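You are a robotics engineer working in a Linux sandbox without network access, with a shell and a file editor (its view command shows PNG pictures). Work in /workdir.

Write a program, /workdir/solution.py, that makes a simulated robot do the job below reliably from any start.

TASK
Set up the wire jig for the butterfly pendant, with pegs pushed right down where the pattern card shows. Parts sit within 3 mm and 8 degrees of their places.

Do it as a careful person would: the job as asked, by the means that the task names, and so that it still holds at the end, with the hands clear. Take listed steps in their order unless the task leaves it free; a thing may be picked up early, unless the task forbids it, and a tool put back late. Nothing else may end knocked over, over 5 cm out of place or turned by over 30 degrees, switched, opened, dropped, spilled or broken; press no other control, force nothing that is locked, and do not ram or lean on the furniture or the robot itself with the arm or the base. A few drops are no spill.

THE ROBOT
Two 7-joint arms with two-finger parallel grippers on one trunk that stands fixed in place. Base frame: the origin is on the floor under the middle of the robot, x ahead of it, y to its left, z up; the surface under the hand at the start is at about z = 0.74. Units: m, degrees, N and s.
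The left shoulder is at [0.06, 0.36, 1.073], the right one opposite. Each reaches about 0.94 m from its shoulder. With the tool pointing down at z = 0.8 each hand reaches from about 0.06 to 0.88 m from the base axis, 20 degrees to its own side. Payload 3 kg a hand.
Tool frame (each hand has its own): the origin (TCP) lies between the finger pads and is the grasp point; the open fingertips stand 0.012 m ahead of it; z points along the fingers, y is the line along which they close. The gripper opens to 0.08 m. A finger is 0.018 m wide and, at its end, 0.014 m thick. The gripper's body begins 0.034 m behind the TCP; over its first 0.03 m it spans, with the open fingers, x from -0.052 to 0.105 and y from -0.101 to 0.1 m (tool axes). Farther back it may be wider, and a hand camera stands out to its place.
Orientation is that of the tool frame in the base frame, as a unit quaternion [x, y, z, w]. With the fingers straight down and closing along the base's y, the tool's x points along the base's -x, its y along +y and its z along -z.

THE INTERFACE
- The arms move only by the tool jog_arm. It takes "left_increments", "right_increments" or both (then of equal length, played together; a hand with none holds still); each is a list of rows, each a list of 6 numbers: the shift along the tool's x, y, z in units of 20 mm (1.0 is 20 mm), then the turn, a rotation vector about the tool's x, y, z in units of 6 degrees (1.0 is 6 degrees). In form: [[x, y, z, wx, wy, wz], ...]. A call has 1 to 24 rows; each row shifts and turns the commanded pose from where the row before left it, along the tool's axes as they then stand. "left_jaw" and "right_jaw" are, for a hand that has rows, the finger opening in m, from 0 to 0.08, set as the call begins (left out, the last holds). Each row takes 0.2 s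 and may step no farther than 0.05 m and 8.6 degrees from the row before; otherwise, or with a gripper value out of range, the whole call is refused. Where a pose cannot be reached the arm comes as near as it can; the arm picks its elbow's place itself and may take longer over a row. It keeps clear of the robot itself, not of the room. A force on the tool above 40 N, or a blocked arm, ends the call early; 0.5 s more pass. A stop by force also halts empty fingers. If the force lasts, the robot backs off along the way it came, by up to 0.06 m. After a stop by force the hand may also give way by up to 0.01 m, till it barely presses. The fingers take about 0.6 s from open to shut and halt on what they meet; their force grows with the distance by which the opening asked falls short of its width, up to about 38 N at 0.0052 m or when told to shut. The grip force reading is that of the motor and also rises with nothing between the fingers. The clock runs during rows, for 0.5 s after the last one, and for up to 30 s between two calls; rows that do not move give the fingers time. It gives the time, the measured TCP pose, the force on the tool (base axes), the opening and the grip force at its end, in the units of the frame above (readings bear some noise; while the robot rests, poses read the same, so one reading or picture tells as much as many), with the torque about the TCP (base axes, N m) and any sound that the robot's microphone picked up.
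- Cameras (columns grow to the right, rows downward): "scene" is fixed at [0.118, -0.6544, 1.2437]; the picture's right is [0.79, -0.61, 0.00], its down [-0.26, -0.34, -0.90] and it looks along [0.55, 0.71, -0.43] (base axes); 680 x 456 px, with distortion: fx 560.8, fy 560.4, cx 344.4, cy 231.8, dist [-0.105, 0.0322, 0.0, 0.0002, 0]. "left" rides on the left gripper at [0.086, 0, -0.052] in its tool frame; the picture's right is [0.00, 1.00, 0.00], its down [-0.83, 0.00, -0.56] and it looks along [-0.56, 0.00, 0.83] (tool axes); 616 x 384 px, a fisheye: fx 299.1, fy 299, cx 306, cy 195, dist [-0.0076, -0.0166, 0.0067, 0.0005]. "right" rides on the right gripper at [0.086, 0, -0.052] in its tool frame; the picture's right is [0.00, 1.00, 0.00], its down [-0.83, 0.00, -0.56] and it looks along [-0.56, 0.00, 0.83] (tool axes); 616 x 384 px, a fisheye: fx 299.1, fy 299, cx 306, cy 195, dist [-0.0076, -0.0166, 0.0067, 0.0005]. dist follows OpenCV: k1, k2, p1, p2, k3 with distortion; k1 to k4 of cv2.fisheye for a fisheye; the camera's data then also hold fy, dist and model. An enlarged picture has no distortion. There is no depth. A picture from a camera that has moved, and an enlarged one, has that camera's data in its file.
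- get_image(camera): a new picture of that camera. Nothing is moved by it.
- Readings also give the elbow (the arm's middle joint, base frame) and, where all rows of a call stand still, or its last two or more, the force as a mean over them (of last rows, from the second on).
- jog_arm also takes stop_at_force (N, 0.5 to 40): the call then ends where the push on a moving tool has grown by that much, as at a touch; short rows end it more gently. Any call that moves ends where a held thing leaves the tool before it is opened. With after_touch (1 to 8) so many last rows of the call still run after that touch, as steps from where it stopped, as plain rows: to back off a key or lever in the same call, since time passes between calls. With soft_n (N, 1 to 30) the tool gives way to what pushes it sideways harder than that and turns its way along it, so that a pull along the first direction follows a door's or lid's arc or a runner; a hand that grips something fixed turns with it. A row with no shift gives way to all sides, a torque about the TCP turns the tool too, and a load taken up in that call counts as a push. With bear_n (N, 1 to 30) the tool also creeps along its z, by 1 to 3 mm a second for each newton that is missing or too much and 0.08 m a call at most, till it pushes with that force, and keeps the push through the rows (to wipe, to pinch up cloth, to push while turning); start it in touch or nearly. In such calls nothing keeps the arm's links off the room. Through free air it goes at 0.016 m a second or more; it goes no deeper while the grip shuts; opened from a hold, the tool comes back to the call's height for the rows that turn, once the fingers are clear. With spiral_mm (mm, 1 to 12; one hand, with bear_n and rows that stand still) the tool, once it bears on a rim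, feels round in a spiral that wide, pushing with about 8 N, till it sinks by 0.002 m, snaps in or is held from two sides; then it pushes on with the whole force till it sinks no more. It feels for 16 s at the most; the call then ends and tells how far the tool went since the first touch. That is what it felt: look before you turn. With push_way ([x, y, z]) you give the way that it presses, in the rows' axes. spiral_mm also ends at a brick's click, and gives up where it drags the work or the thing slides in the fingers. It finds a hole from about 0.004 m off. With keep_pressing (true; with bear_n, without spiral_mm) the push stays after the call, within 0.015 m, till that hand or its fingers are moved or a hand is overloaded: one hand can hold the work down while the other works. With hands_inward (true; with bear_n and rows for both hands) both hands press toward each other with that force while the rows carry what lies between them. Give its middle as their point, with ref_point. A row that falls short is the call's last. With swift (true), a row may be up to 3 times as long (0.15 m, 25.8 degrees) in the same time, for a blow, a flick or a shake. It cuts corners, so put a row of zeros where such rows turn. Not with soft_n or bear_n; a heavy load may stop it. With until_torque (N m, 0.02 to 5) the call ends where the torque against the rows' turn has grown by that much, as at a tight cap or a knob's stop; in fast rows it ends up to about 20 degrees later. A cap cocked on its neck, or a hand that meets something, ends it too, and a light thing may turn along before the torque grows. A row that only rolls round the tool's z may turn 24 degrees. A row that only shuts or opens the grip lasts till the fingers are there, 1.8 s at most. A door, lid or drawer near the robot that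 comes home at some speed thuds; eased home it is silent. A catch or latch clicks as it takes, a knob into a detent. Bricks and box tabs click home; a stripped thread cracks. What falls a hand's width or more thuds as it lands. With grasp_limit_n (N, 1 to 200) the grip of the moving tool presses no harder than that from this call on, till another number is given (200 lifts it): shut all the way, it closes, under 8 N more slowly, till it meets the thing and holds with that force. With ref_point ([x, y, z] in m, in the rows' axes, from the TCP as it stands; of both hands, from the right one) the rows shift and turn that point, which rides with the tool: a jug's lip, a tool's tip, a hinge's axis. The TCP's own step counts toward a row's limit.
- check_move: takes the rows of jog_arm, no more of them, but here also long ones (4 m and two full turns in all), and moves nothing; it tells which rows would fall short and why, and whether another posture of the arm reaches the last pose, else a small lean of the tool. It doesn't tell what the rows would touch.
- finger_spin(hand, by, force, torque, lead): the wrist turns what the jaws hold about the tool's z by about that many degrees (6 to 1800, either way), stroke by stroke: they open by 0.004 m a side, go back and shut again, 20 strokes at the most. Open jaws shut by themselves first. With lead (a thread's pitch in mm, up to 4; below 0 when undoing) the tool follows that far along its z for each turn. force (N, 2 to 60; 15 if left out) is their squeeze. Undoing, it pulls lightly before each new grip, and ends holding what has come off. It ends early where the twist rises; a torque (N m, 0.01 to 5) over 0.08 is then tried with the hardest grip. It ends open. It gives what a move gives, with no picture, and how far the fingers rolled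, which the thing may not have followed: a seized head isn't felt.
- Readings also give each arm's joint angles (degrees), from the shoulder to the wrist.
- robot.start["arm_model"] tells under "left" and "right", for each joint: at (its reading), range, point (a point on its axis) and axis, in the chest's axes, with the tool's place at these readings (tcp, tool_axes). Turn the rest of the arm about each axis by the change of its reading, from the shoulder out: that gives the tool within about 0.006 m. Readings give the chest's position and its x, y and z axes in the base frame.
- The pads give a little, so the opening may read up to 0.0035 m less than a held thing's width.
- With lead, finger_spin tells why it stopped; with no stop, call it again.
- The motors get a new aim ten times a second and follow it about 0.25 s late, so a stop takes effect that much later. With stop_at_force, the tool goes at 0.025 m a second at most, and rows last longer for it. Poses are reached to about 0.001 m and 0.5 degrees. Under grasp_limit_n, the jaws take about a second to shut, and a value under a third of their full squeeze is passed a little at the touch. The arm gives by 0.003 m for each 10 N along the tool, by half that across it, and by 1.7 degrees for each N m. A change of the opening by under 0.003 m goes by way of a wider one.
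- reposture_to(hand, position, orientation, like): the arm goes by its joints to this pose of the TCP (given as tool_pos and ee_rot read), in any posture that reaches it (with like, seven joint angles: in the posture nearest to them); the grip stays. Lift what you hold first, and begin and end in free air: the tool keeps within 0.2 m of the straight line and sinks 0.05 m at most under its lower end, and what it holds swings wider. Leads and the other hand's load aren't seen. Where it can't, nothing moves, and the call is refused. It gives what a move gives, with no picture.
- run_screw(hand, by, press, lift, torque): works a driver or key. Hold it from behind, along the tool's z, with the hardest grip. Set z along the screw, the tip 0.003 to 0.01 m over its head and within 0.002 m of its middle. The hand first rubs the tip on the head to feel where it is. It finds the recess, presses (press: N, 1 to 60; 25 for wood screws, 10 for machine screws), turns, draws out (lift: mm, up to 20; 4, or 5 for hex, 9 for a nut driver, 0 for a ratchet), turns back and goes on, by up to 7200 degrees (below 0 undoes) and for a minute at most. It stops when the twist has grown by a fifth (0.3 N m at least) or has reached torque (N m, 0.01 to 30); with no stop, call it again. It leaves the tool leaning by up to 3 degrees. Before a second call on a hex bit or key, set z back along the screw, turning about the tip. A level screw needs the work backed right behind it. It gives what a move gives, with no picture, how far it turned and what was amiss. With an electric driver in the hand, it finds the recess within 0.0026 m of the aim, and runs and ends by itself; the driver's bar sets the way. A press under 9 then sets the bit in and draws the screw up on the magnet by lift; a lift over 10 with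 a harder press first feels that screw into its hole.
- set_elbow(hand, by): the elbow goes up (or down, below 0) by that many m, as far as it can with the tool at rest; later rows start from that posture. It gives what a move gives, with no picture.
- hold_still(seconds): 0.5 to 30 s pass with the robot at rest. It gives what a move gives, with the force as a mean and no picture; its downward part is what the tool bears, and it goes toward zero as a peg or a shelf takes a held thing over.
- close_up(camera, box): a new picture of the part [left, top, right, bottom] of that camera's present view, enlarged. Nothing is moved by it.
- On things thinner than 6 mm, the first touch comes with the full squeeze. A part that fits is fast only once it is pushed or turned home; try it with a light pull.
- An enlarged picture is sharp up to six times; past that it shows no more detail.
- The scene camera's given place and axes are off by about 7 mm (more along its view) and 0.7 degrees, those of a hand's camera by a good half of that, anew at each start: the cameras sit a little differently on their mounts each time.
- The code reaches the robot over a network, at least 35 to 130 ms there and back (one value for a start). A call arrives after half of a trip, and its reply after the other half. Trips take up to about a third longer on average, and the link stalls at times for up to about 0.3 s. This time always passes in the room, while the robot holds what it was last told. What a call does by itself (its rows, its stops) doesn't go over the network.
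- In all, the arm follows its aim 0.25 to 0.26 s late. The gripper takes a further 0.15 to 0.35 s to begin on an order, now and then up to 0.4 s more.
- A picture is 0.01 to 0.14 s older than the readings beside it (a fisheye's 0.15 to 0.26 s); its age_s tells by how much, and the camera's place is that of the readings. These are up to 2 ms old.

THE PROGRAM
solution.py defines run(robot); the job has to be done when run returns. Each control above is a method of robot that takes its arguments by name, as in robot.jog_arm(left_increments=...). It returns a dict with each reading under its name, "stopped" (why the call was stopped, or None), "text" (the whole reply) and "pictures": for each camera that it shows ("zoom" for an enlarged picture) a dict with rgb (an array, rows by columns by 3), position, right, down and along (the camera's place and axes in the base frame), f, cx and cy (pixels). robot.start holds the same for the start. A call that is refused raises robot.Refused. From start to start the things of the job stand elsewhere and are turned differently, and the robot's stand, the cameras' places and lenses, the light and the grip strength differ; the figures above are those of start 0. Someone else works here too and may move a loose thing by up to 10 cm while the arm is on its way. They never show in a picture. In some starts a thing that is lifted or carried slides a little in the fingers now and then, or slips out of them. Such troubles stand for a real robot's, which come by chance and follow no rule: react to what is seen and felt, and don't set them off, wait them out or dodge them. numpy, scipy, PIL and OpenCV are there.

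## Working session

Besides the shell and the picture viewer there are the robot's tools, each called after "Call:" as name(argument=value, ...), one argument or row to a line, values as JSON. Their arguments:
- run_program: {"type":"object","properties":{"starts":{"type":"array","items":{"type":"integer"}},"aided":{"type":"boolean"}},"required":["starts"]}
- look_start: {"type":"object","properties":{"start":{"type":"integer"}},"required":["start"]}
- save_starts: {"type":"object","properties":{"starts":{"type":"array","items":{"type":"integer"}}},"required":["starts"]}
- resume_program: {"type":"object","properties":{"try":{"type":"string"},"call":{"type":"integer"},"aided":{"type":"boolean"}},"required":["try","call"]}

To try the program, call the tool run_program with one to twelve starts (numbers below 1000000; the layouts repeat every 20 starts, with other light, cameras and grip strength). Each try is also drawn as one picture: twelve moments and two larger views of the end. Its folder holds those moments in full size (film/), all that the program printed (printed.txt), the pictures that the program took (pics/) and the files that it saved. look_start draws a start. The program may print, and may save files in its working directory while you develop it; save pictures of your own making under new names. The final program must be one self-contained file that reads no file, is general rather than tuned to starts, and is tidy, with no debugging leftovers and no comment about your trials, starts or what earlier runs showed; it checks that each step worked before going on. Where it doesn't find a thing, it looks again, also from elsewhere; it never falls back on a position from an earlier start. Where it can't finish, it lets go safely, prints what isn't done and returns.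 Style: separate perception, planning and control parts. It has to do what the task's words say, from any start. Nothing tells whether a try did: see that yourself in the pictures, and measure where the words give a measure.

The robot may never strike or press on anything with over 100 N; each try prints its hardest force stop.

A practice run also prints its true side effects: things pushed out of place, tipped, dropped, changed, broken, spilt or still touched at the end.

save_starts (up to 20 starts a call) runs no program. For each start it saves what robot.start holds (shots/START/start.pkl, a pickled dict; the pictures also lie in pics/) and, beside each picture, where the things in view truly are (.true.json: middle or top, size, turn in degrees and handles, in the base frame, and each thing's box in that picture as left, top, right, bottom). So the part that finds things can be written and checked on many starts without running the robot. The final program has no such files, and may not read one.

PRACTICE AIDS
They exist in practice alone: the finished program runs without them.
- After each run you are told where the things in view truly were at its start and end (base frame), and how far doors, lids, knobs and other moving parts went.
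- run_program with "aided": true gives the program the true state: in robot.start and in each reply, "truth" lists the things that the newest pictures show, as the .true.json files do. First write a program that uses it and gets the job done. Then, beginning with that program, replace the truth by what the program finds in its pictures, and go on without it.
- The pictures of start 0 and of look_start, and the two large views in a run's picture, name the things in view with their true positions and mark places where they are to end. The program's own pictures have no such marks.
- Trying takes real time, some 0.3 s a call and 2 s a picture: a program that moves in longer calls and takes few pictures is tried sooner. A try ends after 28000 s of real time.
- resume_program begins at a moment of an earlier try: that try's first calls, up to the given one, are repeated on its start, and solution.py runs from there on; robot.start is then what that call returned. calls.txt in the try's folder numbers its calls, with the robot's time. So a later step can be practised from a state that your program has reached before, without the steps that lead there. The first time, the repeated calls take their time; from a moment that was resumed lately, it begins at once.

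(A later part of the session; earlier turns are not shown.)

```bash
cd /workdir && cat src/80_job.py
```

```text
# ----------------------------------------------------------------------------
# Control: the job
# ----------------------------------------------------------------------------

MOST_SETBACKS = 10
# What a fit raises when a picture gives it too little to go on.
FIT_FAILURES = (cv2.error, ValueError, IndexError)


class Job:
    def __init__(self, robot):
        readings = dict(robot.start)
        self.setbacks = (Setback, robot.Refused, *FIT_FAILURES)
        self.arms = {name: Arm(robot, name, readings) for name in SIDE}
        self.reaches = {name: arm.reach for name, arm in self.arms.items()}
        self.scene = Scene()
        self.surveys = 0
        self.searched = []

    # Getting about

    def route(self, arm, pose, jaw=None):
        if self.scene.card is None:
            return [pose]
        return plan_route(arm.reach, Obstacles(self.scene), arm.pose, pose, max(arm.opening, jaw or 0.0))

    def park(self, arm):
        if not arm.pose.is_near(parking_pose(arm.name), 0.02):
            arm.go(*self.route(arm, parking_pose(arm.name)), rest=0)
        if arm.contorted:
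            arm.straighten()

    def travel(self, arm, pose, jaw=None):
        self.park(self.arms[OTHER[arm.name]])
        if arm.contorted and not arm.held:
            self.park(arm)
        arm.go(*self.route(arm, pose, jaw), jaw=jaw)

    def view_from_above(self, point, distance, slant=0):
        viewpoint = plan_viewpoint(self.reaches, Obstacles(self.scene), point, distance, slant)
        if viewpoint is None:
            raise OutOfSight(f"no camera gets near {point.round(2)}")
        hand, pose = viewpoint
        self.travel(self.arms[hand], pose)
        return self.arms[hand].look(point, 0.6 * distance)

    # Taking stock

    def survey(self):
        """Find everything on the table anew."""
        scene, views = self.scene, []
        self.surveys += 1
        self.searched.clear()
        for hand, arm in self.arms.items():
            for pose in survey_poses(hand, self.surveys):
                self.travel(arm, pose, jaw=0.08)
                views.append((hand, arm.picture()))
        self.locate_plate(views)
        views = [view for _, view in views]
        card_view = self.read_card()
        scene.blocks, scene.tracks = find_blocks(views), []
        scene.heights = clutter_heights(views + [card_view], scene.card, scene.slabs)
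        if scene.seated:
            self.check_plate()
        for view in views:
            scene.observe(view)

    def locate_plate(self, views):
        """Find the plate; the first time, its holes also serve to calibrate both cameras."""
        sightings = plate_sightings(views)
        if not sightings:
            raise Setback("the plate is not to be seen")
        frame = fit_plate(sightings)[0]
        if self.scene.plate is None:
            for hand, arm in self.arms.items():
                for pose in calibration_poses(arm.reach, frame.p):
                    self.travel(arm, pose)
                    view = arm.look(frame.p, 0.13)
                    holes = find_holes(view, frame.p, 0.14)
                    sightings += [(hand, view, *holes)] if holes else []
            frame, corrections, errors = fit_plate(sightings, list(self.arms))
            if max(errors) > 2.5 or any(sum(s[0] == hand for s in sightings) < 3 for hand in self.arms):
                raise Setback("the views of the plate do not agree")
            for hand, view in views:
                self.arms[hand].correction = corrections[hand]
                view.pose = view.stated @ corrections[hand]
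        self.scene.plate = Slab(frame, PLATE_SIZE)

    def read_card(self):
        for hand, pose in card_poses():
            arm = self.arms[hand]
            self.travel(arm, pose)
            wide = arm.picture()
            card = find_card(wide)
            view = card and arm.look(card.p, 0.17)
            card = view and find_card(view)
            pattern = card and read_pattern(view, card)
            if pattern:
                self.scene.card, self.scene.pattern = card, pattern
                return wide
        raise Setback("the pattern card cannot be read")

    def check_plate(self):
        """Strike out the pegs that no longer show in their holes."""
        scene = self.scene
        view = self.view_from_above(scene.plate.frame.p, 0.23)
        holes = find_holes(view, scene.plate.frame.p, 0.14)
        if holes is None:
            raise Setback("the plate is not where it was")
        scene.plate = Slab(fit_plate([(None, view, *holes)])[0], PLATE_SIZE)
        scene.seated = [cell for cell in scene.seated if shows_exactly(view, scene.peg_in(cell), scene.slabs)]

    def search(self):
        """Go on looking closely over the table until a peg turns up that is still wanted."""
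        for point in search_points(self.scene):
            if any(np.linalg.norm(point - other) < 0.01 for other in self.searched):
                continue
            self.searched.append(point)
            with contextlib.suppress(OutOfSight):
                self.scene.observe(self.view_from_above(point, 0.23))
            if next_peg(self.scene):
                return
        self.scene.tried.clear()
        raise PegMissing("a peg is not to be found or cannot be reached")

    # Handling a peg

    def handle(self, track):
        """Look closely at a peg, then bring it to its hole or at least to a better place."""
        scene = self.scene
        earlier_attempts = scene.attempts(track.peg)
        scene.tried.append(track.peg)
        view = self.view_from_above(track.peg.middle, 0.18, slant=(0, 0, 24, 12)[earlier_attempts % 4])
        if track not in scene.observe_closely(view):
            scene.forget(track)
            if track.confidence > 1.2:
                raise Setback(f"a {track.colour} peg is not where it was")
            return
        self.searched.clear()
        track.peg = refine_peg(view, track.peg, track.stance, scene.slabs)
        plan = Planner(scene, self.reaches, track).plan()
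        hard_to_grasp = earlier_attempts in (2, 4) if plan else earlier_attempts > 0
        if (hard_to_grasp and self.shove(track)) or plan is None:
            return
        arm = self.arms[plan.picker]
        as_planned = self.pick(arm, track, plan.grasp)
        if plan.placer is None or not as_planned:
            self.put_down(arm)
            return
        if plan.placer != plan.picker:
            self.hand_over(arm, self.arms[plan.placer], plan.lean)
        self.seat(self.arms[plan.placer], plan.cell)

    def shove(self, track):
        """Push a clearly seen peg along the table to where the jaws have more room; returns whether there is a way."""
        scene, peg = self.scene, track.peg
        if track.stance[1] > TABLE_Z or track.sightings[-1].agreement < 0.65:
            return False
        arm = self.arms["left" if peg.middle[1] > 0 else "right"]
        shove = plan_shove(arm.reach, scene, track)
        if shove is None:
            return False
        self.travel(arm, shove.pose.shifted(HOVER * UP), jaw=shove.opening)
        arm.approach(shove.pose, 0.02 * UP)
        if not arm.pose.is_near(shove.pose, 0.0025):
            raise Setback(f"the fingers meet something behind a {peg.colour} peg")
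        arm.move(shove.pose.shifted(shove.stroke), step=0.003, stop_at_force=3)
        arm.lift(HOVER)
        scene.forget(track)
        scene.observe(self.view_from_above(peg.middle + shove.stroke, 0.2))
        return True

    def pick(self, arm, track, grasp):
        """Lift a peg; returns whether it lies between the pads as planned."""
        scene, peg = self.scene, track.peg
        scene.grasps_tried.append(grasp.pose)
        self.travel(arm, grasp.pose.shifted(HOVER * UP), jaw=grasp.opening)
        view = arm.look(peg.middle, 0.045)
        seen = refine_peg(view, peg, track.stance, scene.slabs)
        if np.linalg.norm(seen.middle - peg.middle) > 0.005 or not shows_peg(view, seen, scene.slabs):
            if not shows_peg(view, peg, scene.slabs):
                raise Setback(f"a {peg.colour} peg is not where it was")
        arm.approach(grasp.pose, 0.02 * UP)
        if not arm.pose.is_near(grasp.pose, 0.0025):
            raise Setback(f"the fingers meet something beside a {peg.colour} peg")
        scene.forget(track)
        as_planned = arm.grip(peg, grasp.width, grasp.force)
        if not arm.held or arm.opening > grasp.width + 0.002:
            arm.let_go(grasp.opening - arm.opening - PAD_GIVE)
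            raise Setback(f"the fingers did not close on a {peg.colour} peg")
        arm.lift(HOVER)
        return as_planned

    def hand_over(self, giver, taker, lean):
        offer, hold = handover_poses(giver.name, giver.held, lean)
        self.travel(giver, offer)
        peg = giver.held.carried_by(giver.pose)
        hold = hold.shifted(giver.pose.p - offer.p)
        taker.go(hold.shifted(-0.09 * peg.axis), hold.shifted(-0.03 * peg.axis), jaw=2 * peg.radius + 0.016, rest=0)
        taker.approach(hold, -0.015 * peg.axis)
        taken = taker.grip(peg, 2 * peg.radius)
        leaver, way = (giver, peg.axis - giver.pose.R[:, 2]) if taken else (taker, -peg.axis)
        leaver.let_go(0.014)
        leaver.go(leaver.pose.shifted(0.06 * unit(way)), step=0.02, rest=0)
        self.park(leaver)
        if not taken:
            raise Setback(f"the {taker.name} hand did not get hold of the {peg.colour} peg")

    def seat(self, arm, cell):
        """Put the held peg into its hole, push it home and see that it stays there."""
        scene, colour = self.scene, arm.held.colour
        self.travel(arm, self.seating_pose(arm, cell).shifted(HOVER * UP))
        for _ in range(3):
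            frame = follow_plate(arm.look(scene.hole(cell), 0.07), scene.plate.frame)
            if frame is None:
                raise Setback("the plate is not where it was")
            scene.plate = Slab(frame, PLATE_SIZE)
            self.inspect_held(arm)
            if self.push_home(arm, self.seating_pose(arm, cell)):
                break
            arm.lift(HOVER - PIN_LENGTH)
        else:
            raise Setback(f"the {colour} peg does not go into {cell_name(cell)}")
        arm.let_go()
        arm.lift(HOVER + 0.01)
        peg = scene.peg_in(cell)
        if not stands_at(arm.look(peg.middle, 0.045), peg, scene.slabs):
            raise Setback(f"the {colour} peg does not sit in {cell_name(cell)}")
        scene.seated.append(cell)
        print(f"{colour} peg set in {cell_name(cell)}")

    @staticmethod
    def inspect_held(arm):
        """See how the peg sits in the fingers; if it seems to have slid, look again against another background."""
        views = [arm.look(arm.pose.to_world(arm.held.shoulder), 0.028)]
        held = fit_held_peg(views, arm.held)
        if held is None or np.linalg.norm(held.at(PIN_LENGTH) - arm.held.at(PIN_LENGTH)) > 0.003:
            arm.lift(0.025)
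            views.append(arm.look(arm.pose.to_world(arm.held.shoulder), 0.028))
            held = fit_held_peg(views, arm.held)
        if held is None:
            raise Setback(f"the {arm.held.colour} peg has slipped in the fingers")
        arm.held = held

    def seating_pose(self, arm, cell):
        grasp = plan_insertion(arm.reach, Obstacles(self.scene), arm.held, self.scene.hole(cell), 0.0005)[1]
        if grasp is None:
            raise Setback(f"the {arm.held.colour} peg cannot be set as it is held")
        return grasp.pose

    @staticmethod
    def push_home(arm, seated):
        """Lower the pin into its hole and press; returns whether the head came down on the plate."""
        arm.go(seated.shifted(HOVER * UP), rest=0)
        arm.approach(seated.shifted((PIN_LENGTH + 0.003) * UP), 0.008 * UP)
        arm.move(seated.shifted(-0.004 * UP), step=0.002, stop_at_force=6)
        if arm.opening > 0.002 and arm.pose.p[2] - seated.p[2] > PIN_LENGTH - 0.004:
            arm.jog(np.zeros((3, 6)), bear_n=10, spiral_mm=4, push_way=(-UP @ arm.pose.R).tolist())
        if arm.opening < 0.002:
            raise Setback(f"the {arm.held.colour} peg has left the fingers")
        return arm.pose.p[2] - seated.p[2] < 0.003

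    def put_down(self, arm):
        """Set the held peg on a free part of the table."""
        pose = plan_set_down(arm.reach, Obstacles(self.scene), arm.pose, arm.held)
        self.travel(arm, pose.shifted(HOVER * UP))
        arm.approach(pose.shifted(0.006 * UP), 0.0)
        arm.move(pose.shifted(-0.001 * UP), step=0.001, stop_at_force=2.5)
        peg = arm.held.carried_by(arm.pose)
        arm.let_go(0.016)
        arm.lift(HOVER)
        self.scene.observe(self.view_from_above(peg.middle, 0.18, slant=24))

    def clear_hands(self):
        """Put down whatever is held and withdraw both hands."""
        for arm in self.arms.values():
            arm.check_hold()
        for arm in sorted(self.arms.values(), key=lambda arm: arm.held is not None):
            if arm.pose.p[2] < TABLE_Z + HOVER + 0.01:
                arm.lift(HOVER)
            if arm.held:
                self.put_down(arm)
            self.park(arm)

    def work(self):
        """Set pegs until the plate shows the whole pattern."""
        self.survey()
        while self.scene.open_cells():
            track = next_peg(self.scene)
            if track:
                self.handle(track)
            else:
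                self.search()
        self.check_plate()
        if self.scene.open_cells():
            raise Setback("a peg has left its hole")

    def run(self):
        """Work on through setbacks for as long as the pattern keeps growing."""
        setbacks, most_seated, done = 0, 0, False
        while not done and setbacks < MOST_SETBACKS:
            try:
                self.clear_hands()
                self.work()
                done = True
            except self.setbacks as setback:
                print(f"Taking stock again: {setback}")
                if len(self.scene.seated) > most_seated:
                    setbacks, most_seated = 0, len(self.scene.seated)
                setbacks += getattr(setback, "weight", 1)
        self.withdraw()
        print("The jig is set up." if done else f"Not done: {self.shortfall()}.")

    def shortfall(self):
        if not self.scene.pattern:
            return "no peg is set, as the plate or the card was not found"
        if self.scene.open_cells():
            return "no peg is set in " + ", ".join(map(cell_name, self.scene.open_cells()))
        return "every peg is set, but the last look at the plate failed"

    def withdraw(self):
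        """End with both hands empty and clear of the table."""
        try:
            self.clear_hands()
        except self.setbacks:
            for arm in self.arms.values():
                with contextlib.suppress(*self.setbacks):
                    if arm.held:
                        arm.move(arm.pose.shifted((TABLE_Z - arm.pose.p[2]) * UP), step=0.003, stop_at_force=2.5)
                        arm.let_go()
                    self.park(arm)


def run(robot):
    Job(robot).run()
```

```bash
cd /workdir && cat src/10_head.py src/70_control.py
```

```text
"""Set up a wire jig: read the pattern card and push the pegs into the plate."""
import contextlib
import itertools
from dataclasses import dataclass

import cv2
import numpy as np
from scipy import ndimage
from scipy.optimize import differential_evolution, least_squares, minimize
from scipy.spatial import cKDTree
from scipy.spatial.transform import Rotation

# Dimensions of the kit, in metres.
TABLE_Z = 0.74
PITCH = 0.018
COLUMNS, ROWS = 9, 7
PLATE_SIZE = np.array([0.200, 0.164, 0.016])
BLOCK_SIZE = np.array([0.144, 0.144, 0.018])
HOLE_RADIUS = 0.0026
CARD_PITCH, CARD_SLOPE, CARD_GRID_HEIGHT = 0.0297, 60.0, 0.112
CARD_EDGES = np.array([[-0.168, -0.118], [0.252, 0.178]])
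HEAD_LENGTH, CHAMFER = 0.018, 0.001
PIN_LENGTH, PIN_RADIUS, TIP_RADIUS = 0.012, 0.0024, 0.0016
HEAD_RADIUS = {"gold": 0.012, "blue": 0.0095, "green": 0.0085, "red": 0.008, "black": 0.0065}

FINGERTIP, FINGER_HALF_WIDTH, FINGER_THICKNESS = 0.0123, 0.009, 0.014

TABLE_TINT, TABLE_BRIGHTNESS = np.array([0.948, 1.057, 0.995]), 155.0
WORK_AREA = ((0.25, 1.1), (-0.75, 0.85))
CLUTTER_STEP = 0.005
TALL = 0.25
CLOSE_RANGE = 0.24

UP = np.array([0.0, 0.0, 1.0])
TOOL_DOWN = np.diag([-1.0, 1.0, -1.0])
SIDE = {"left": 1.0, "right": -1.0}
OTHER = {"left": "right", "right": "left"}


def rot(axis, degrees):
    return Rotation.from_euler(axis, degrees, degrees=True).as_matrix()


def unit(vector):
    return vector / np.linalg.norm(vector, axis=-1, keepdims=True)


def wrap(degrees):
    return (degrees + 180.0) % 360.0 - 180.0


def heading(vector):
    return np.degrees(np.arctan2(vector[1], vector[0]))


def angle_between(a, b):
    return np.degrees(np.arccos(np.clip(unit(a) @ unit(b), -1.0, 1.0)))


def box_points(low, high, step):
    axes = [np.linspace(a, b, 1 + int(np.ceil((b - a) / step))) for a, b in zip(low, high)]
    return np.stack(np.meshgrid(*axes), axis=-1).reshape(-1, 3)


@dataclass
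class Pose:
    """A rigid frame: origin p, and axes as the columns of R."""
    p: np.ndarray
    R: np.ndarray

    def __matmul__(self, other):
        return Pose(self.p + self.R @ other.p, self.R @ other.R)

    def inverse(self):
        return Pose(-self.R.T @ self.p, self.R.T)

    def to_world(self, points):
        return np.asarray(points) @ self.R.T + self.p

    def to_local(self, points):
        return (np.asarray(points) - self.p) @ self.R

    def shifted(self, offset):
        return Pose(self.p + offset, self.R)

    def is_near(self, other, distance, radians=0.05):
        return np.linalg.norm(self.p - other.p) < distance and np.abs(self.R - other.R).max() < radians

    @staticmethod
    def from_vector(vector):
        return Pose(np.array(vector[:3], float), Rotation.from_rotvec(vector[3:6]).as_matrix())


CAMERA_MOUNT = Pose(np.array([0.086, 0.0, -0.052]), rot("y", -34.3) @ rot("z", 90))


# ----------------------------------------------------------------------------
# Control: one arm with its gripper and camera
# ----------------------------------------------------------------------------

EASY_POSTURE = [-5.0, 8.0, 0.0, 128.0, 0.0, 45.0, -5.0]


class Setback(Exception):
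    """A step did not work out; the job takes stock and tries again."""
    weight = 1


class PegMissing(Setback):
    """A search of the whole table turned up no peg that can be picked."""
    weight = 4


class OutOfSight(Setback):
    """There is no room for a camera over some place."""


class Arm:
    def __init__(self, robot, name, readings):
        self.robot, self.name, self.readings = robot, name, readings
        self.reach = Reach(name, readings)
        self.lens = View(readings["pictures"][name], self.pose, self.opening)
        self.balance = colour_balance(self.lens)
        self.correction = None
        self.held = None

    @property
    def pose(self):
        turn = Rotation.from_quat(self.readings[f"{self.name}_ee_rot"]).as_matrix()
        return Pose(np.array(self.readings[f"{self.name}_tool_pos"], float), turn)

    @property
    def opening(self):
        return self.readings[f"{self.name}_grip_width"]

    @property
    def contorted(self):
        shoulder, _, upper_arm = self.readings[f"{self.name}_joint angles"][:3]
        return abs(shoulder) > 70 or abs(upper_arm) > 30

    def jog(self, rows, jaw=None, **options):
        """Play rows; returns why the robot stopped early, or None."""
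        if jaw is not None and abs(jaw - self.opening) > 0.0005:
            options[f"{self.name}_jaw"] = float(np.clip(jaw, 0.0, 0.08))
        for first in range(0, len(rows), 24):
            options[f"{self.name}_increments"] = np.asarray(rows[first:first + 24], float).tolist()
            reply = self.robot.jog_arm(**options)
            self.readings.update(reply)
            if reply["stopped"]:
                return reply["stopped"]
            options.pop(f"{self.name}_jaw", None)
        return None

    def move(self, *waypoints, step=0.04, rest=0, **options):
        """Go through the waypoints; returns why the robot stopped early, or None."""
        rows, last = [], self.pose
        for waypoint in waypoints:
            for pose in self.reach.path(last, waypoint, step):
                change = last.inverse() @ pose
                rows.append(np.r_[change.p / 0.02, Rotation.from_matrix(change.R).as_rotvec(degrees=True) / 6])
                last = pose
        return self.jog(rows + [np.zeros(6)] * rest, **options)

    def go(self, *waypoints, rest=2, **options):
        """Move through free air; it is a setback to be stopped or to fall short."""
        for route in (waypoints, waypoints[-1:]):
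            stopped = self.move(*route, rest=rest, **options)
            if stopped:
                raise Setback(stopped)
            if self.pose.is_near(waypoints[-1], 0.008):
                return
        raise Setback(f"the {self.name} hand falls short of {waypoints[-1].p.round(3)}")

    def straighten(self):
        """Bring the elbow back on top, with the hand where it is."""
        self.readings.update(self.robot.reposture_to(hand=self.name, position=self.pose.p.tolist(), like=EASY_POSTURE,
                                                     orientation=Rotation.from_matrix(self.pose.R).as_quat().tolist()))

    def approach(self, target, back):
        """Creep up to a pose from an offset; each stage makes up for the error left by the one before."""
        for offset in (back, 0.0, 0.0):
            if not self.pose.is_near(target, 0.0007) and self.move(target.shifted(offset), step=0.004, stop_at_force=4):
                return

    def lift(self, height):
        self.go(self.pose.shifted(0.016 * UP), self.pose.shifted(height * UP), step=0.012)

    def grip(self, peg, width, force=FULL_GRIP):
        """Shut the jaws on a peg; returns whether something of the right width is between them."""
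        for _ in range(3):
            if not self.jog([np.zeros(6)], jaw=0.0, grasp_limit_n=force):
                break
        if self.opening > 0.002:
            self.held = peg.carried_by(self.pose.inverse())
        return self.held is not None and -0.004 < self.opening - width < 0.001

    def check_hold(self):
        """Give the jaws time to settle, and forget the peg if they have closed on nothing."""
        if self.held:
            self.jog(np.zeros((5, 6)))
        if self.opening < 0.002:
            self.held = None

    def let_go(self, play=RELEASE_PLAY):
        self.held = None
        self.jog([np.zeros(6)], jaw=self.opening + PAD_GIVE + play)

    def _view(self, picture):
        view = View(picture, self.pose, self.opening, self.correction)
        view.rgb = cv2.LUT(view.rgb, self.balance)
        return view

    def picture(self):
        return self._view(self.robot.get_image(camera=self.name)["pictures"][self.name])

    def look(self, point, half_size):
        """An enlarged picture of the surroundings of a point."""
        local = self.lens.pose.to_local(self.lens.tool.to_world(self.pose.to_local(point)))
        half = min(self.lens.focal[0] * np.arctan(half_size / np.linalg.norm(local)), 170)
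        middle = np.clip(self.lens.project_local(local), half, self.lens.size - half)
        reply = self.robot.close_up(camera=self.name, box=[int(v) for v in (*(middle - half), *(middle + half))])
        return self._view(reply["pictures"]["zoom"])
```

```bash
cd /workdir && ls runs/039_start4136 | head -20; ls runs/039_start4136 | wc -l; wc -l runs/039_start4136/log.txt; cat dev/listpics.py dev/mont.py dev/rec.py
```

```text
calls.txt
film
film.png
log.txt
p000.pkl
p001.pkl
p002.pkl
p003.pkl
p004.pkl
p005.pkl
p006.pkl
p007.pkl
p008.pkl
p009.pkl
p010.pkl
p011.pkl
p012.pkl
p013.pkl
p014.pkl
p015.pkl
166
454 runs/039_start4136/log.txt
import sys,json,glob,os,numpy as np
d='/workdir/runs/'+sys.argv[1]
lo,hi=int(sys.argv[2]),int(sys.argv[3])
calls={int(l.split()[0]):l.split()[1] for l in open(d+'/calls.txt')}
for f in sorted(glob.glob(d+'/pics/*.json'),key=lambda f:int(os.path.basename(f).split('_')[0])):
    n=int(os.path.basename(f).split('_')[0])
    if not lo<=n<=hi: continue
    j=json.load(open(f))
    if 'dist' in j: continue
    p=np.array(j['position']);a=np.array(j['along'])
    from PIL import Image
    w,h=Image.open(f[:-5]+'.png').size
    r=a+np.array(j['right'])*(w/2-j['cx'])/j['f']+np.array(j['down'])*(h/2-j['cy'])/j['f']
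    q=p+r*(0.75-p[2])/r[2]
    print(os.path.basename(f)[:-5],'z%.2f'%p[2],q[:2].round(3),int(j['f']),end=' | ')
import sys,cv2,numpy as np,glob
d='/workdir/runs/'+sys.argv[1]+'/pics/'
ims=[]
for n in sys.argv[2:]:
    f=glob.glob(d+'%03d_*.png'%int(n))[0]
    im=cv2.imread(f);im=cv2.resize(im,(440,440)) ;cv2.putText(im,n,(5,22),0,0.8,(0,255,255),2);ims.append(im)
while len(ims)%3: ims.append(ims[0]*0)
cv2.imwrite('/workdir/dev/m1.png',np.vstack([np.hstack(ims[i:i+3]) for i in range(0,len(ims),3)]))

# ---- development recorder ----
import pickle as _pk, traceback as _tb
np.set_printoptions(suppress=True,linewidth=200,precision=4)
_LOG=open('log.txt','w')
def log(*a): print(*a,file=_LOG,flush=True)
class Recorder:
    def __init__(s,robot):
        s._r=robot;s.start=robot.start;s.Refused=robot.Refused;s.n=0;s.c=0;s.state={k:v for k,v in robot.start.items() if k.startswith(('left_','right_','time'))};s.tag='';s.truth=robot.start.get('truth');s.job=None
    def __getattr__(s,name):
        f=getattr(s._r,name)
        def call(**kw):
            rep=f(**kw);s.c+=1
            s.state.update({k:v for k,v in rep.items() if k.startswith(('left_','right_','time'))})
            st='/'.join(fr.name for fr in _tb.extract_stack()[:-1] if fr.name in _NAMES)
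            if rep.get('stopped') or 'stop_at_force' in kw or 'bear_n' in kw or 'grip' in st or 'let_go' in st:
                h='left' if 'left_increments' in kw else 'right'
                log(f'    c{s.c} {st} {h} {rep[h+"_tool_pos"]} F{rep[h+"_ft_force"]} w{rep[h+"_grip_width"]} g{rep[h+"_grasp_force"]} {str(rep.get("stopped") or "")[:150]}')
            if rep.get('pictures') and 'camera' in kw:
                s.truth=rep.get('truth');sc=s.job.scene;held=s.job.arms[kw['camera']].held
                pic=dict(list(rep['pictures'].values())[0]);c=s.job.arms[kw['camera']].correction
                pic.update(lut=s.job.arms[kw['camera']].balance,heights=sc.heights.astype(np.float16),cam=kw['camera'],box=kw.get('box'),tag=st,state=dict(s.state),truth=s.truth,cor=c and (c.p,c.R),call=s.c,
                           slabs=[(b.frame.p,b.frame.R,b.size) for b in sc.slabs if b],card=sc.card and (sc.card.p,sc.card.R),seated={c:sc.pattern[c] for c in sc.seated},held=held and (held.colour,held.shoulder,held.axis),
                           tracks=[(t.colour,t.peg.shoulder,t.peg.axis,t.stance,t.confidence) for t in sc.tracks],cur=_CUR and (_CUR[0].colour,_CUR[0].peg.shoulder,_CUR[0].peg.axis,_CUR[0].stance))
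                _pk.dump(pic,open(f'p{s.n:03d}.pkl','wb'))
                if 'survey' not in st: log(f'  p{s.n} c{s.c} t{s.state["time"]} {st} {kw["camera"]}')
                s.n+=1
            return rep
        return call
_NAMES={'survey','locate_plate','read_card','check_plate','search','handle','shove','pick','hand_over','seat','push_home','put_down','clear_hands','approach','grip','lift','let_go','park'}
_CUR=[]
def _wrap(owner,name,after):
    f=owner[name] if isinstance(owner,dict) else getattr(owner,name)
    def g(*a,**k):
        r=f(*a,**k);after(r,*a);return r
    if isinstance(owner,dict): owner[name]=g
    else: setattr(owner,name,g)
def _pg(p): return p and f'{p.colour} {p.shoulder.round(4)} {p.axis.round(2)}'
def _np(t,sc):
    _CUR[:]=[t] if t else []
    log('NEXT',t and (_pg(t.peg),t.stance[0],round(float(t.confidence),1),round(float(t.sightings[-1].agreement),2)))
_wrap(globals(),'next_peg',_np)
_wrap(Planner,'plan',lambda p,s:log('  PLAN',_pg(s.peg),p and f'{p.picker}>{p.placer} {p.cell and cell_name(p.cell)} lean{p.lean} yaw{s.reaches[p.picker].split(p.grasp.pose)[1]:.0f} at {p.grasp.pose.p.round(4)} w{p.grasp.width:.4f} d{(s.obstacles.distances(p.grasp.pose,p.grasp.opening)*1e3).round(1)}'))
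_wrap(globals(),'refine_peg',lambda r,v,p,*a:log('  REFINE',((r.middle-p.middle)*1e3).round(1),round(angle_between(r.axis,p.axis))))
_wrap(globals(),'fit_held_peg',lambda r,v,p,*a:log('  HELD',len(v),_pg(p),'->',_pg(r)))
_wrap(globals(),'follow_plate',lambda r,v,f:log('  PLATE',r and ((r.p-f.p)*1e3).round(1)))
_wrap(Job,'survey',lambda r,j:log('SURVEY',j.scene.plate.frame.p,len(j.scene.blocks),[(t.colour[:3],*t.peg.middle[:2].round(2).tolist(),t.stance[0][-4:],round(float(t.confidence),1)) for t in j.scene.tracks if t.colour!='green']))
_wrap(Setback,'__init__',lambda r,s,m:log('SETBACK',m))
_wrap(globals(),'plan_shove',lambda s,r,sc,t:log('  SHOVE',_pg(t.peg),s and f'dir{heading(s.stroke):.0f} len{np.linalg.norm(s.stroke)*1e3:.0f} yaw{r.split(s.pose)[1]:.0f} z{s.pose.R[:,2].round(2)} op{s.opening:.3f} at {s.pose.p.round(4)} d{(Obstacles(sc,t).distances(s.pose,s.opening)*1e3).round(1)}'))
def run(robot):
    r=Recorder(robot);r.job=Job(r);r.job.run()
```

```bash
cd /workdir && grep -n "SETBACK\|NEXT\|SURVEY\|PLAN\|check_plate" runs/039_start4136/log.txt | cut -c1-260 | tail -40; tail -3 runs/039_start4136/calls.txt
```

```text
199:NEXT ('black [ 0.6833 -0.2202  0.7465] [0.98 0.21 0.  ]', 'lying', 3.3, 0.93)
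202:  PLAN black [ 0.6837 -0.2207  0.7465] [0.95 0.33 0.  ] right>None None lean0.0 yaw89 at [ 0.68   -0.2237  0.7538] w0.0310 d[ 2.4 30.  30.  30. ]
215:NEXT ('black [ 0.5243 -0.1024  0.7465] [ 0.81 -0.59  0.  ]', 'lying', 1.0, 0.98)
218:  PLAN black [ 0.5246 -0.1019  0.7465] [ 0.79 -0.61  0.  ] right>left A4 lean15 yaw-38 at [ 0.5333 -0.1087  0.7538] w0.0048 d[30. 30. 30. 30.]
240:NEXT ('black [0.7891 0.3608 0.7465] [ 0.1  -0.99  0.  ]', 'lying', 0.6, 0.59)
243:  PLAN black [0.7886 0.3608 0.7465] [ 0.01 -1.    0.  ] left>None None lean0.0 yaw1 at [0.7945 0.3638 0.7538] w0.0300 d[ 2.3 30.  18.6 30. ]
246:SETBACK a black peg is not where it was
247:SURVEY [0.5988 0.0957 0.756 ] 2 [('bla', 0.46, -0.03, 'ying', 2.5)]
248:NEXT ('black [ 0.4542 -0.0228  0.7465] [-0.67  0.74  0.  ]', 'lying', 2.5, 0.88)
251:  PLAN black [ 0.4549 -0.0209  0.7465] [-0.63  0.78  0.  ] left>right D3 lean15 yaw-51 at [ 0.448  -0.0124  0.7538] w0.0048 d[30.  24.8 30.  30. ]
273:NEXT None
275:NEXT ('black [0.7887 0.3604 0.7465] [-0.1  -0.99  0.  ]', 'lying', 0.8, 0.84)
276:NEXT ('black [0.7887 0.3604 0.7465] [-0.1  -0.99  0.  ]', 'lying', 0.8, 0.84)
279:  PLAN black [0.7885 0.3607 0.7465] [ 0.01 -1.    0.  ] left>None None lean0.0 yaw-179 at [0.7944 0.3637 0.7538] w0.0300 d[ 3.1 30.  18.3 17.9]
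290:NEXT ('black [ 0.465  -0.0209  0.7465] [0.67 0.74 0.  ]', 'lying', 0.9, 0.92)
293:  PLAN black [ 0.4649 -0.0209  0.7465] [0.69 0.73 0.  ] right>left D7 lean15 yaw46 at [ 0.4725 -0.013   0.7538] w0.0048 d[30. 30. 30. 30.]
300:NEXT ('black [ 0.4957 -0.0414  0.7465] [0.67 0.74 0.  ]', 'lying', 1.0, 0.97)
303:  PLAN black [ 0.4955 -0.0413  0.7465] [0.69 0.72 0.  ] right>left D7 lean15 yaw46 at [ 0.5031 -0.0334  0.7538] w0.0048 d[30. 30. 30. 30.]
316:SETBACK stopped in row 9 (left hand): the held thing left the tool; the commanded pose is now the measured one
317:SURVEY [0.5989 0.0959 0.7559] 2 [('red', 0.59, 0.11, 'ated', 4.7), ('blu', 0.59, 0.05, 'ated', 0.9), ('bla', 0.57, 0.12, 'ying', 3.2), ('bla', 0.99, -0.2, 'ying', 0.5)]
318:NEXT ('red [0.5914 0.1132 0.756 ] [-0. -0. -1.]', 'seated', 4.7, 0.97)
321:  PLAN red [0.5939 0.1133 0.756 ] [-0. -0. -1.] left>None None lean0.0 yaw-15 at [0.5939 0.1133 0.7723] w0.0160 d[ 4.1  5.1 30.  30. ]
334:NEXT ('black [0.5715 0.1245 0.7625] [-0.31  0.95  0.  ]', 'lying', 3.1, 0.64)
337:  PLAN black [0.5645 0.1234 0.7625] [-0.3   0.95  0.  ] right>None None lean0.0 yaw7 at [0.564  0.1199 0.7712] w0.0310 d[ 2.7  2.9 30.  30. ]
349:NEXT ('red [ 0.4733 -0.0323  0.748 ] [-0.67  0.74  0.  ]', 'lying', 1.9, 0.94)
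352:  PLAN red [ 0.4728 -0.0332  0.748 ] [-0.7   0.71  0.  ] left>right C5 lean15 yaw-45 at [ 0.4651 -0.0254  0.7543] w0.0048 d[30.  26.6 30.  30. ]
373:NEXT ('black [ 0.5413 -0.1147  0.7465] [-0.5   0.87  0.  ]', 'lying', 1.9, 0.95)
376:  PLAN black [ 0.5422 -0.1149  0.7465] [-0.46  0.89  0.  ] right>left D7 lean15 yaw117 at [ 0.5372 -0.1051  0.7538] w0.0048 d[30.  29.8 30.  30. ]
398:  p125 c565 t1128.1 check_plate left
399:SETBACK a peg has left its hole
400:SURVEY [0.5992 0.0971 0.7556] 2 [('bla', 0.57, 0.08, 'ated', 0.7), ('blu', 0.61, 0.03, 'ying', 3.8)]
401:NEXT ('blue [0.6004 0.0304 0.7655] [-1.  0.  0.]', 'lying', 3.8, 0.92)
404:  PLAN blue [0.6003 0.0304 0.7655] [-0.99  0.11  0.  ] left>right F3 lean15 yaw-6 at [0.5893 0.0317 0.7718] w0.0048 d[ 3.9 14.1 30.  30. ]
412:SETBACK stopped in row 7 (left hand): the held thing left the tool; the commanded pose is now the measured one
413:SURVEY [0.5995 0.0973 0.7562] 2 [('blu', 0.61, 0.05, 'ying', 3.5), ('bla', 0.99, -0.2, 'ying', 0.5)]
414:NEXT ('blue [0.6146 0.0493 0.7655] [ 0.91 -0.41  0.  ]', 'lying', 3.5, 0.93)
417:  PLAN blue [0.615  0.0495 0.7655] [ 0.9  -0.44  0.  ] left>None None lean0.0 yaw44 at [0.6113 0.0518 0.7708] w0.0320 d[ 2.3  2.5 30.  30. ]
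429:NEXT ('blue [ 0.4574 -0.025   0.7495] [-0.31 -0.95  0.  ]', 'lying', 1.0, 0.98)
432:  PLAN blue [ 0.4571 -0.0247  0.7495] [-0.39 -0.92  0.  ] left>right F3 lean15 yaw-113 at [ 0.4529 -0.0348  0.7558] w0.0048 d[30. 30. 30. 30.]
454:  p158 c678 t1371.4 check_plate left
677 1371.4 s jog_arm
678 1371.6 s close_up
679 1375.4 s jog_arm
```

```bash
cd /workdir && sed -n '/def shows_peg/,$p' src/40_pegs.py; cat dev/lib.py
```

```text
def shows_peg(view, peg, slabs):
    """Whether a peg is at its place, if partly hidden."""
    by_colour, by_outline = peg_evidence(view, peg, slabs)
    return by_colour > 0.4 or by_outline > 0.42


def shows_exactly(view, peg, slabs):
    """Whether a peg in full view is at its place, and in that very stance."""
    by_colour, by_outline = peg_evidence(view, peg, slabs)
    return by_colour + by_outline > 1.15 or by_outline > 0.55


def stands_at(view, peg, slabs):
    """Whether a slanting view shows an upright peg at its place, and no higher."""
    sideways = unit(np.cross(UP, peg.middle - view.pose.p))
    shifts = box_points((-0.001, 0, -0.002), (0.001, 0, PIN_LENGTH), 0.0004) @ [sideways, np.zeros(3), UP]
    return shifts[outline_strength(view, peg, shifts).argmax(), 2] < 0.003 and shows_exactly(view, peg, slabs)


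def facing_edges(radius):
    """Short segments along a peg's edges as seen from +x, with its axis along z and its head's middle at zero."""
    def arc(radius, across, along):
        return np.column_stack([radius * np.sqrt(1 - (across / radius) ** 2), across, np.full_like(across, along)])

    curves = [arc(TIP_RADIUS, np.linspace(-0.001, 0.001, 7), PIN_LENGTH)]
    for side in (1, -1):
        curves += [arc(side * (radius - CHAMFER), np.linspace(-1, 1, 11) * (radius - 0.003), -HEAD_LENGTH),
                   arc(radius, side * np.linspace(0.003, radius - 0.001, 7), -CHAMFER / 2),
                   np.linspace([0, side * PIN_RADIUS, 0.0075], [0, side * PIN_RADIUS, 0.01], 4)]
    return np.vstack([np.stack([curve[:-1], curve[1:]], axis=1) for curve in curves]) + HEAD_LENGTH / 2 * UP


def fit_held_peg(views, expected):
    """How the fingers hold a peg by its head, in the tool frame; None if that hand's views do not show it.

    The pads leave it free to shift along the tool's x and z and to tilt about its y.
    """
    edges, eye = facing_edges(expected.radius), views[0].tool.to_local(views[0].pose.p)
    sight = unit((expected.middle - eye) * [1, 0, 1])
    ways = np.array([np.cross([0, 1, 0], sight), [0, 1, 0], sight])
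    middle, tilt = expected.middle * [1, 0, 1], np.degrees(np.arctan2(expected.axis[0], expected.axis[2]))

    def merit(slopes, shifts, turn):
        points = edges @ rot("y", tilt + turn).T + middle + (shifts @ ways)[:, None, None]
        departure = np.abs(shifts) @ [5, 5, 12] + 0.0015 * abs(turn)
        segments = [view.project(view.tool.to_world(points)) for view in views]
        return np.mean(list(map(edge_strength, slopes, segments)), axis=0) - departure

    coarse, fine = ([slopes_of(view.rgb, blur * view.focal[0] / np.linalg.norm(middle - eye)) for view in views]
                    for blur in (0.0003, 0.00015))
    shifts = np.array(list(itertools.product(range(-20, 21), range(-1, 2), range(-3, 4)))) * [0.0004, 0.0005, 0.002]
    turns = np.arange(-30, 31, 2.5)
    merits = np.array([merit(coarse, shifts, turn) for turn in turns])
    best_turn, best_shift = np.unravel_index(merits.argmax(), merits.shape)
    x = [*shifts[best_shift], turns[best_turn]]
    for level in (coarse, fine):
        x = best_near(lambda x: merit(level, x[None, :3], x[3])[0], x, [0.0002, 0.0002, 0.001, 1.5])
    axis = rot("y", tilt + x[3]) @ UP
    peg = Peg(expected.colour, middle + x[:3] @ ways + axis * HEAD_LENGTH / 2, axis)
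    return peg if merit(fine, x[None, :3], x[3])[0] > 0.3 else None


class Track:
    """One peg as known from all its sightings; parallax between them helps to tell its stance."""

    def __init__(self, sighting):
        self.colour, self.sightings = sighting.colour, []
        self.stance = self.peg = None
        self.add(sighting)

    @property
    def confidence(self):
        return sum(sighting.agreement for sighting in self.sightings)

    def gap_to(self, sighting):
        nearest = self.sightings[-1]
        gaps = [np.linalg.norm(peg.middle - nearest.pegs[stance].middle)
                for stance, peg in sighting.pegs.items() if stance in nearest.pegs]
        return min(gaps, default=np.inf) if sighting.colour == self.colour else np.inf

    def add(self, sighting):
        """Take in a sighting; the last one in the list gives the place."""
        if sighting.distance < CLOSE_RANGE:
            unchanged = sighting.merits.get(self.stance, 0) > 0.8
            self.sightings = (self.sightings[-3:] if unchanged else []) + [sighting]
        else:
            self.sightings.append(sighting)
            self.sightings.sort(key=lambda s: s.weight)
        self.stance = max(self.sightings[-1].pegs, key=self._support)
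        self.peg = self.sightings[-1].pegs[self.stance]

    def _support(self, stance):
        place = self.sightings[-1].pegs[stance].middle
        merit = np.average([s.merits.get(stance, 0.5) for s in self.sightings],
                           weights=[s.weight for s in self.sightings])
        spread = np.mean([np.linalg.norm(s.pegs[stance].middle - place) if stance in s.pegs else 0.01
                          for s in self.sightings])
        unusual = stance[0] == "on its head" or stance[1] > TABLE_Z and stance[0] != "seated"
        return merit - 30 * spread - 0.1 * unusual


def steepness(view, point):
    return angle_between(point - view.pose.p, -UP)


def coloured_spots(view):
    """(colour, point at peg height) for each peg-sized blob that a view shows from above."""
    below = np.array([*view.pose.p[:2], TABLE_Z + 0.015])
    reach = 1.2 * (view.pose.p[2] - below[2])
    flat, points = view.rectified(Pose(below, np.eye(3)), (reach, reach), 0.0015)
    seen = view.sees(points) & (np.linalg.norm(points - below, axis=-1) < reach)
    ground = cv2.medianBlur(np.ascontiguousarray(flat[..., 1]), 41) / 255 * 1.2
    for colour, radius in HEAD_RADIUS.items():
        likeness = (paint_likeness(flat, colour, ground) * seen).astype(np.float32)
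        blob = cv2.GaussianBlur(likeness, (0, 0), 400 * radius) - cv2.GaussianBlur(likeness, (0, 0), 1700 * radius)
        for point in points[(blob > 0.22) & (blob == ndimage.maximum_filter(blob, 15))]:
            if view.sees(circle(point, UP, radius + 0.005)).all():
                yield colour, point


import glob,pickle,numpy as np
np.set_printoptions(suppress=True,linewidth=200,precision=4)
def source(upto='99'):
    return ''.join(open(f).read() for f in sorted(glob.glob('/workdir/src/[0-9]*.py')) if f.split('/')[-1][:2]<=upto)
open('/tmp/sol_all.py','w').write(source())
import sys;sys.path.insert(0,'/tmp')
from sol_all import *
def loadrun(n):
    return [pickle.load(open(f,'rb')) for f in sorted(glob.glob(f'/workdir/runs/{n}*/p[0-9]*.pkl'))]
```

```bash
cd /workdir && sed -n 304,416p runs/039_start4136/log.txt | cut -c1-230
```

```text
  p97 c419 t829.8 handle/pick right
  REFINE [ 0.3 -0.3  0. ] 1
    c420 handle/pick/approach right [0.5041, -0.0331, 0.7738] F[0.2, 0.0, 0.5] w0.0158 g0.0 
    c421 handle/pick/approach right [0.5024, -0.0329, 0.7535] F[-0.3, 0.3, -0.2] w0.0158 g0.0 
    c422 handle/pick/approach right [0.5032, -0.0334, 0.7549] F[0.0, 0.6, 0.5] w0.0158 g0.0 
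    c423 handle/pick/grip right [0.5031, -0.0334, 0.7547] F[-0.8, -0.4, 0.0] w0.0033 g35.0 
    c428 handle/hand_over/approach left [0.5497, 0.0201, 0.8938] F[-0.1, 0.2, 0.1] w0.0291 g0.1 
    c429 handle/hand_over/approach left [0.5506, 0.0129, 0.8829] F[-0.3, -0.6, -1.0] w0.0291 g0.0 
    c430 handle/hand_over/approach left [0.5501, 0.0112, 0.8843] F[-0.9, -0.8, 0.2] w0.0291 g0.1 
    c431 handle/hand_over/grip left [0.55, 0.0113, 0.8842] F[0.3, 0.3, 0.5] w0.0116 g35.0 
    c432 handle/hand_over/let_go right [0.5503, -0.0136, 0.8661] F[-0.3, -0.4, 0.6] w0.0182 g0.1 
    c436 handle/seat left [0.6214, 0.1085, 0.8326] F[-0.2, -0.3, 0.6] w0.0 g26.2 stopped in row 9 (left hand): the held thing left the tool; the commanded pose is now the measured one
SETBACK stopped in row 9 (left hand): the held thing left the tool; the commanded pose is now the measured one
SURVEY [0.5989 0.0959 0.7559] 2 [('red', 0.59, 0.11, 'ated', 4.7), ('blu', 0.59, 0.05, 'ated', 0.9), ('bla', 0.57, 0.12, 'ying', 3.2), ('bla', 0.99, -0.2, 'ying', 0.5)]
NEXT ('red [0.5914 0.1132 0.756 ] [-0. -0. -1.]', 'seated', 4.7, 0.97)
  p109 c463 t925.9 handle left
  REFINE [ 0.3 -0.   0. ] 0
  PLAN red [0.5939 0.1133 0.756 ] [-0. -0. -1.] left>None None lean0.0 yaw-15 at [0.5939 0.1133 0.7723] w0.0160 d[ 4.1  5.1 30.  30. ]
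  p110 c465 t930.0 handle/pick left
  REFINE [ 4.5 -2.6  0. ] 0
    c466 handle/pick/approach left [0.5936, 0.1136, 0.7923] F[0.2, -0.6, 0.2] w0.0249 g0.1 
    c467 handle/pick/approach left [0.5934, 0.1137, 0.773] F[0.3, -0.4, -0.4] w0.0249 g0.1 
    c468 handle/pick/approach left [0.5937, 0.1131, 0.7716] F[0.9, 0.4, 0.6] w0.0249 g0.1 
    c469 handle/pick/grip left [0.5934, 0.1112, 0.772] F[-2.1, -3.9, 0.4] w0.0148 g34.9 
    c472 handle/put_down/approach left [0.4593, -0.0195, 0.7746] F[0.4, -0.6, -0.7] w0.0148 g34.5 
    c473 handle/put_down/approach left [0.4601, -0.0203, 0.7748] F[-0.8, 0.9, 1.0] w0.0148 g35.3 
    c474 handle/put_down/approach left [0.4601, -0.0205, 0.7737] F[0.0, 0.1, 0.0] w0.0148 g35.0 
    c475 handle/put_down left [0.4601, -0.0205, 0.7668] F[1.3, -0.9, 0.8] w0.0148 g34.7 
    c476 handle/put_down/let_go left [0.46, -0.0205, 0.7667] F[0.0, 0.1, 0.1] w0.0317 g0.0 
  p111 c480 t957.7 handle/put_down right
NEXT ('black [0.5715 0.1245 0.7625] [-0.31  0.95  0.  ]', 'lying', 3.1, 0.64)
  p112 c483 t965.5 handle left
  REFINE [ 0.1 -0.2  0. ] 1
  PLAN black [0.5645 0.1234 0.7625] [-0.3   0.95  0.  ] right>None None lean0.0 yaw7 at [0.564  0.1199 0.7712] w0.0310 d[ 2.7  2.9 30.  30. ]
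  p113 c487 t978.0 handle/pick right
  REFINE [-4.6  0.4  0. ] 17
    c488 handle/pick/approach right [0.5642, 0.1181, 0.7912] F[0.3, -0.2, -0.8] w0.04 g0.1 
    c489 handle/pick/approach right [0.5641, 0.1197, 0.771] F[0.8, 0.4, 0.0] w0.04 g0.1 
    c490 handle/pick/grip right [0.5632, 0.1213, 0.7719] F[-0.8, 4.2, 2.0] w0.0292 g35.1 
    c493 handle/put_down/approach right [0.5427, -0.1205, 0.7611] F[-0.1, 0.5, 0.2] w0.0291 g35.0 
    c494 handle/put_down/approach right [0.5394, -0.1198, 0.7614] F[0.0, -0.2, 0.8] w0.0291 g35.5 
    c495 handle/put_down/approach right [0.5399, -0.1205, 0.7624] F[-0.5, 0.5, 0.1] w0.0291 g35.3 
    c496 handle/put_down right [0.5405, -0.1197, 0.7552] F[0.5, 0.3, 1.3] w0.0291 g34.8 stopped in row 8 (right hand): the force on the tool changed by as much as was asked; the commanded pose now lies on the row's line, as far al
    c497 handle/put_down/let_go right [0.5406, -0.1196, 0.7552] F[-0.9, 0.4, -0.1] w0.0463 g0.2 
  p114 c500 t1000.5 handle/put_down right
NEXT ('red [ 0.4733 -0.0323  0.748 ] [-0.67  0.74  0.  ]', 'lying', 1.9, 0.94)
  p115 c502 t1003.5 handle right
  REFINE [0.2 0.2 0. ] 3
  PLAN red [ 0.4728 -0.0332  0.748 ] [-0.7   0.71  0.  ] left>right C5 lean15 yaw-45 at [ 0.4651 -0.0254  0.7543] w0.0048 d[30.  26.6 30.  30. ]
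  p116 c505 t1013.0 handle/pick left
  REFINE [0.5 0.5 0. ] 2
    c506 handle/pick/approach left [0.465, -0.0222, 0.773] F[0.1, -0.3, 0.2] w0.0157 g0.0 
    c507 handle/pick/approach left [0.4658, -0.0247, 0.7543] F[0.0, -0.3, -0.7] w0.0157 g0.0 
    c508 handle/pick/approach left [0.4651, -0.0253, 0.7548] F[0.8, 0.1, -0.3] w0.0157 g0.0 
    c509 handle/pick/grip left [0.4651, -0.0253, 0.7548] F[-0.9, -0.2, 0.7] w0.0037 g35.3 
    c513 handle/hand_over/approach right [0.5509, -0.0203, 0.8955] F[-0.6, 0.6, -0.3] w0.0323 g0.1 
    c514 handle/hand_over/approach right [0.5489, -0.0133, 0.8854] F[-0.8, 0.2, 0.1] w0.0323 g0.1 
    c515 handle/hand_over/approach right [0.5491, -0.0119, 0.8845] F[1.1, -0.6, 0.3] w0.0323 g0.0 
    c516 handle/hand_over/grip right [0.5491, -0.0119, 0.8843] F[-0.5, -0.2, 0.9] w0.0145 g34.4 
    c517 handle/hand_over/let_go left [0.5489, 0.0126, 0.8665] F[0.0, 0.4, 0.6] w0.0188 g0.1 
  p117 c522 t1047.4 handle/seat right
  PLATE [0.1 1.4 0.1]
  p118 c523 t1047.4 handle/seat right
  HELD 1 red [0.0029 0.0002 0.0178] [ 0.26 -0.01  0.97] -> red [0.0023 0.0004 0.0173] [0.25 0.   0.97]
    c525 handle/seat/push_home/approach right [0.5894, 0.1114, 0.797] F[-0.7, -0.5, -0.6] w0.0145 g34.7 
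    c526 handle/seat/push_home/approach right [0.5892, 0.1101, 0.7882] F[-0.5, 0.1, 0.1] w0.0145 g34.6 
    c527 handle/seat/push_home right [0.5896, 0.1104, 0.7735] F[0.0, 0.4, 0.3] w0.0145 g35.1 stopped in row 10 (right hand): the force on the tool changed by as much as was asked; the commanded pose now lies on the row's line, as 
    c528 handle/seat/let_go right [0.5896, 0.1104, 0.7735] F[-0.8, 0.0, -0.2] w0.0204 g0.0 
  p119 c530 t1058.2 handle/seat right
NEXT ('black [ 0.5413 -0.1147  0.7465] [-0.5   0.87  0.  ]', 'lying', 1.9, 0.95)
  p120 c532 t1062.9 handle right
  REFINE [-0.1 -0.2  0. ] 3
  PLAN black [ 0.5422 -0.1149  0.7465] [-0.46  0.89  0.  ] right>left D7 lean15 yaw117 at [ 0.5372 -0.1051  0.7538] w0.0048 d[30.  29.8 30.  30. ]
  p121 c537 t1075.9 handle/pick right
  REFINE [-0.2 -0.   0. ] 0
    c538 handle/pick/approach right [0.5365, -0.1061, 0.7735] F[-0.6, -0.2, -0.7] w0.0156 g0.2 
    c539 handle/pick/approach right [0.5356, -0.105, 0.7544] F[-0.3, 0.3, 0.0] w0.0156 g0.0 
    c540 handle/pick/approach right [0.5379, -0.105, 0.7535] F[-0.5, -0.8, 0.8] w0.0156 g0.0 
    c541 handle/pick/grip right [0.5378, -0.1051, 0.7535] F[-0.1, -0.7, 0.0] w0.0037 g34.2 
    c546 handle/hand_over/approach left [0.5507, 0.0222, 0.8969] F[0.9, 0.0, -0.5] w0.0288 g0.2 
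    c547 handle/hand_over/approach left [0.5513, 0.01, 0.883] F[0.7, 1.0, -0.7] w0.0288 g0.1 
    c548 handle/hand_over/approach left [0.5513, 0.0115, 0.883] F[0.2, -0.2, 0.5] w0.0288 g0.1 
    c549 handle/hand_over/grip left [0.5512, 0.0113, 0.883] F[-0.3, -1.2, -0.1] w0.0114 g34.8 
    c550 handle/hand_over/let_go right [0.5513, -0.0125, 0.8658] F[-0.3, 0.2, 0.3] w0.0187 g0.1 
  p122 c554 t1112.5 handle/seat left
  PLATE [-0.1  0.2 -0.4]
  p123 c555 t1112.5 handle/seat left
  HELD 1 black [0.0031 0.0006 0.0181] [0.26 0.01 0.97] -> black [ 0.0031 -0.0007  0.0174] [0.3  0.   0.95]
    c557 handle/seat/push_home/approach left [0.6285, 0.1207, 0.7961] F[-0.3, 0.0, -0.4] w0.0114 g34.7 
    c558 handle/seat/push_home/approach left [0.6277, 0.1205, 0.7873] F[0.4, -0.1, 0.1] w0.0114 g34.7 
    c559 handle/seat/push_home/approach left [0.6276, 0.1206, 0.7874] F[0.1, 0.6, 0.2] w0.0114 g34.6 
    c560 handle/seat/push_home left [0.629, 0.1205, 0.7729] F[-2.4, -2.2, 1.2] w0.0114 g35.0 stopped in row 10 (left hand): the force on the tool changed by as much as was asked; the commanded pose now lies on the row's line, as f
    c561 handle/seat/let_go left [0.6296, 0.1215, 0.773] F[0.4, 0.0, -0.1] w0.0176 g0.1 
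  p124 c563 t1123.8 handle/seat left
  p125 c565 t1128.1 check_plate left
SETBACK a peg has left its hole
SURVEY [0.5992 0.0971 0.7556] 2 [('bla', 0.57, 0.08, 'ated', 0.7), ('blu', 0.61, 0.03, 'ying', 3.8)]
NEXT ('blue [0.6004 0.0304 0.7655] [-1.  0.  0.]', 'lying', 3.8, 0.92)
  p137 c592 t1186.3 handle left
  REFINE [-0.   0.8  0. ] 6
  PLAN blue [0.6003 0.0304 0.7655] [-0.99  0.11  0.  ] left>right F3 lean15 yaw-6 at [0.5893 0.0317 0.7718] w0.0048 d[ 3.9 14.1 30.  30. ]
  p138 c594 t1191.6 handle/pick left
  REFINE [ 0.3 -0.5  0. ] 0
    c595 handle/pick/approach left [0.5897, 0.0315, 0.7916] F[0.2, 0.0, 0.0] w0.0166 g0.1 
    c596 handle/pick/approach left [0.589, 0.0303, 0.7716] F[-0.1, 0.4, 0.4] w0.0166 g0.0 
    c597 handle/pick/approach left [0.5905, 0.0321, 0.7716] F[0.2, -1.3, -1.0] w0.0166 g0.0 
    c598 handle/pick/grip left [0.5904, 0.032, 0.7716] F[1.2, -0.2, -0.3] w0.0037 g35.5 
    c600 handle/hand_over left [0.583, 0.0292, 0.8362] F[0.4, 0.9, -0.3] w0.0 g25.1 stopped in row 7 (left hand): the held thing left the tool; the commanded pose is now the measured one
SETBACK stopped in row 7 (left hand): the held thing left the tool; the commanded pose is now the measured one
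SURVEY [0.5995 0.0973 0.7562] 2 [('blu', 0.61, 0.05, 'ying', 3.5), ('bla', 0.99, -0.2, 'ying', 0.5)]
NEXT ('blue [0.6146 0.0493 0.7655] [ 0.91 -0.41  0.  ]', 'lying', 3.5, 0.93)
  p150 c627 t1259.2 handle left
  REFINE [0.  0.3 0. ] 2
```

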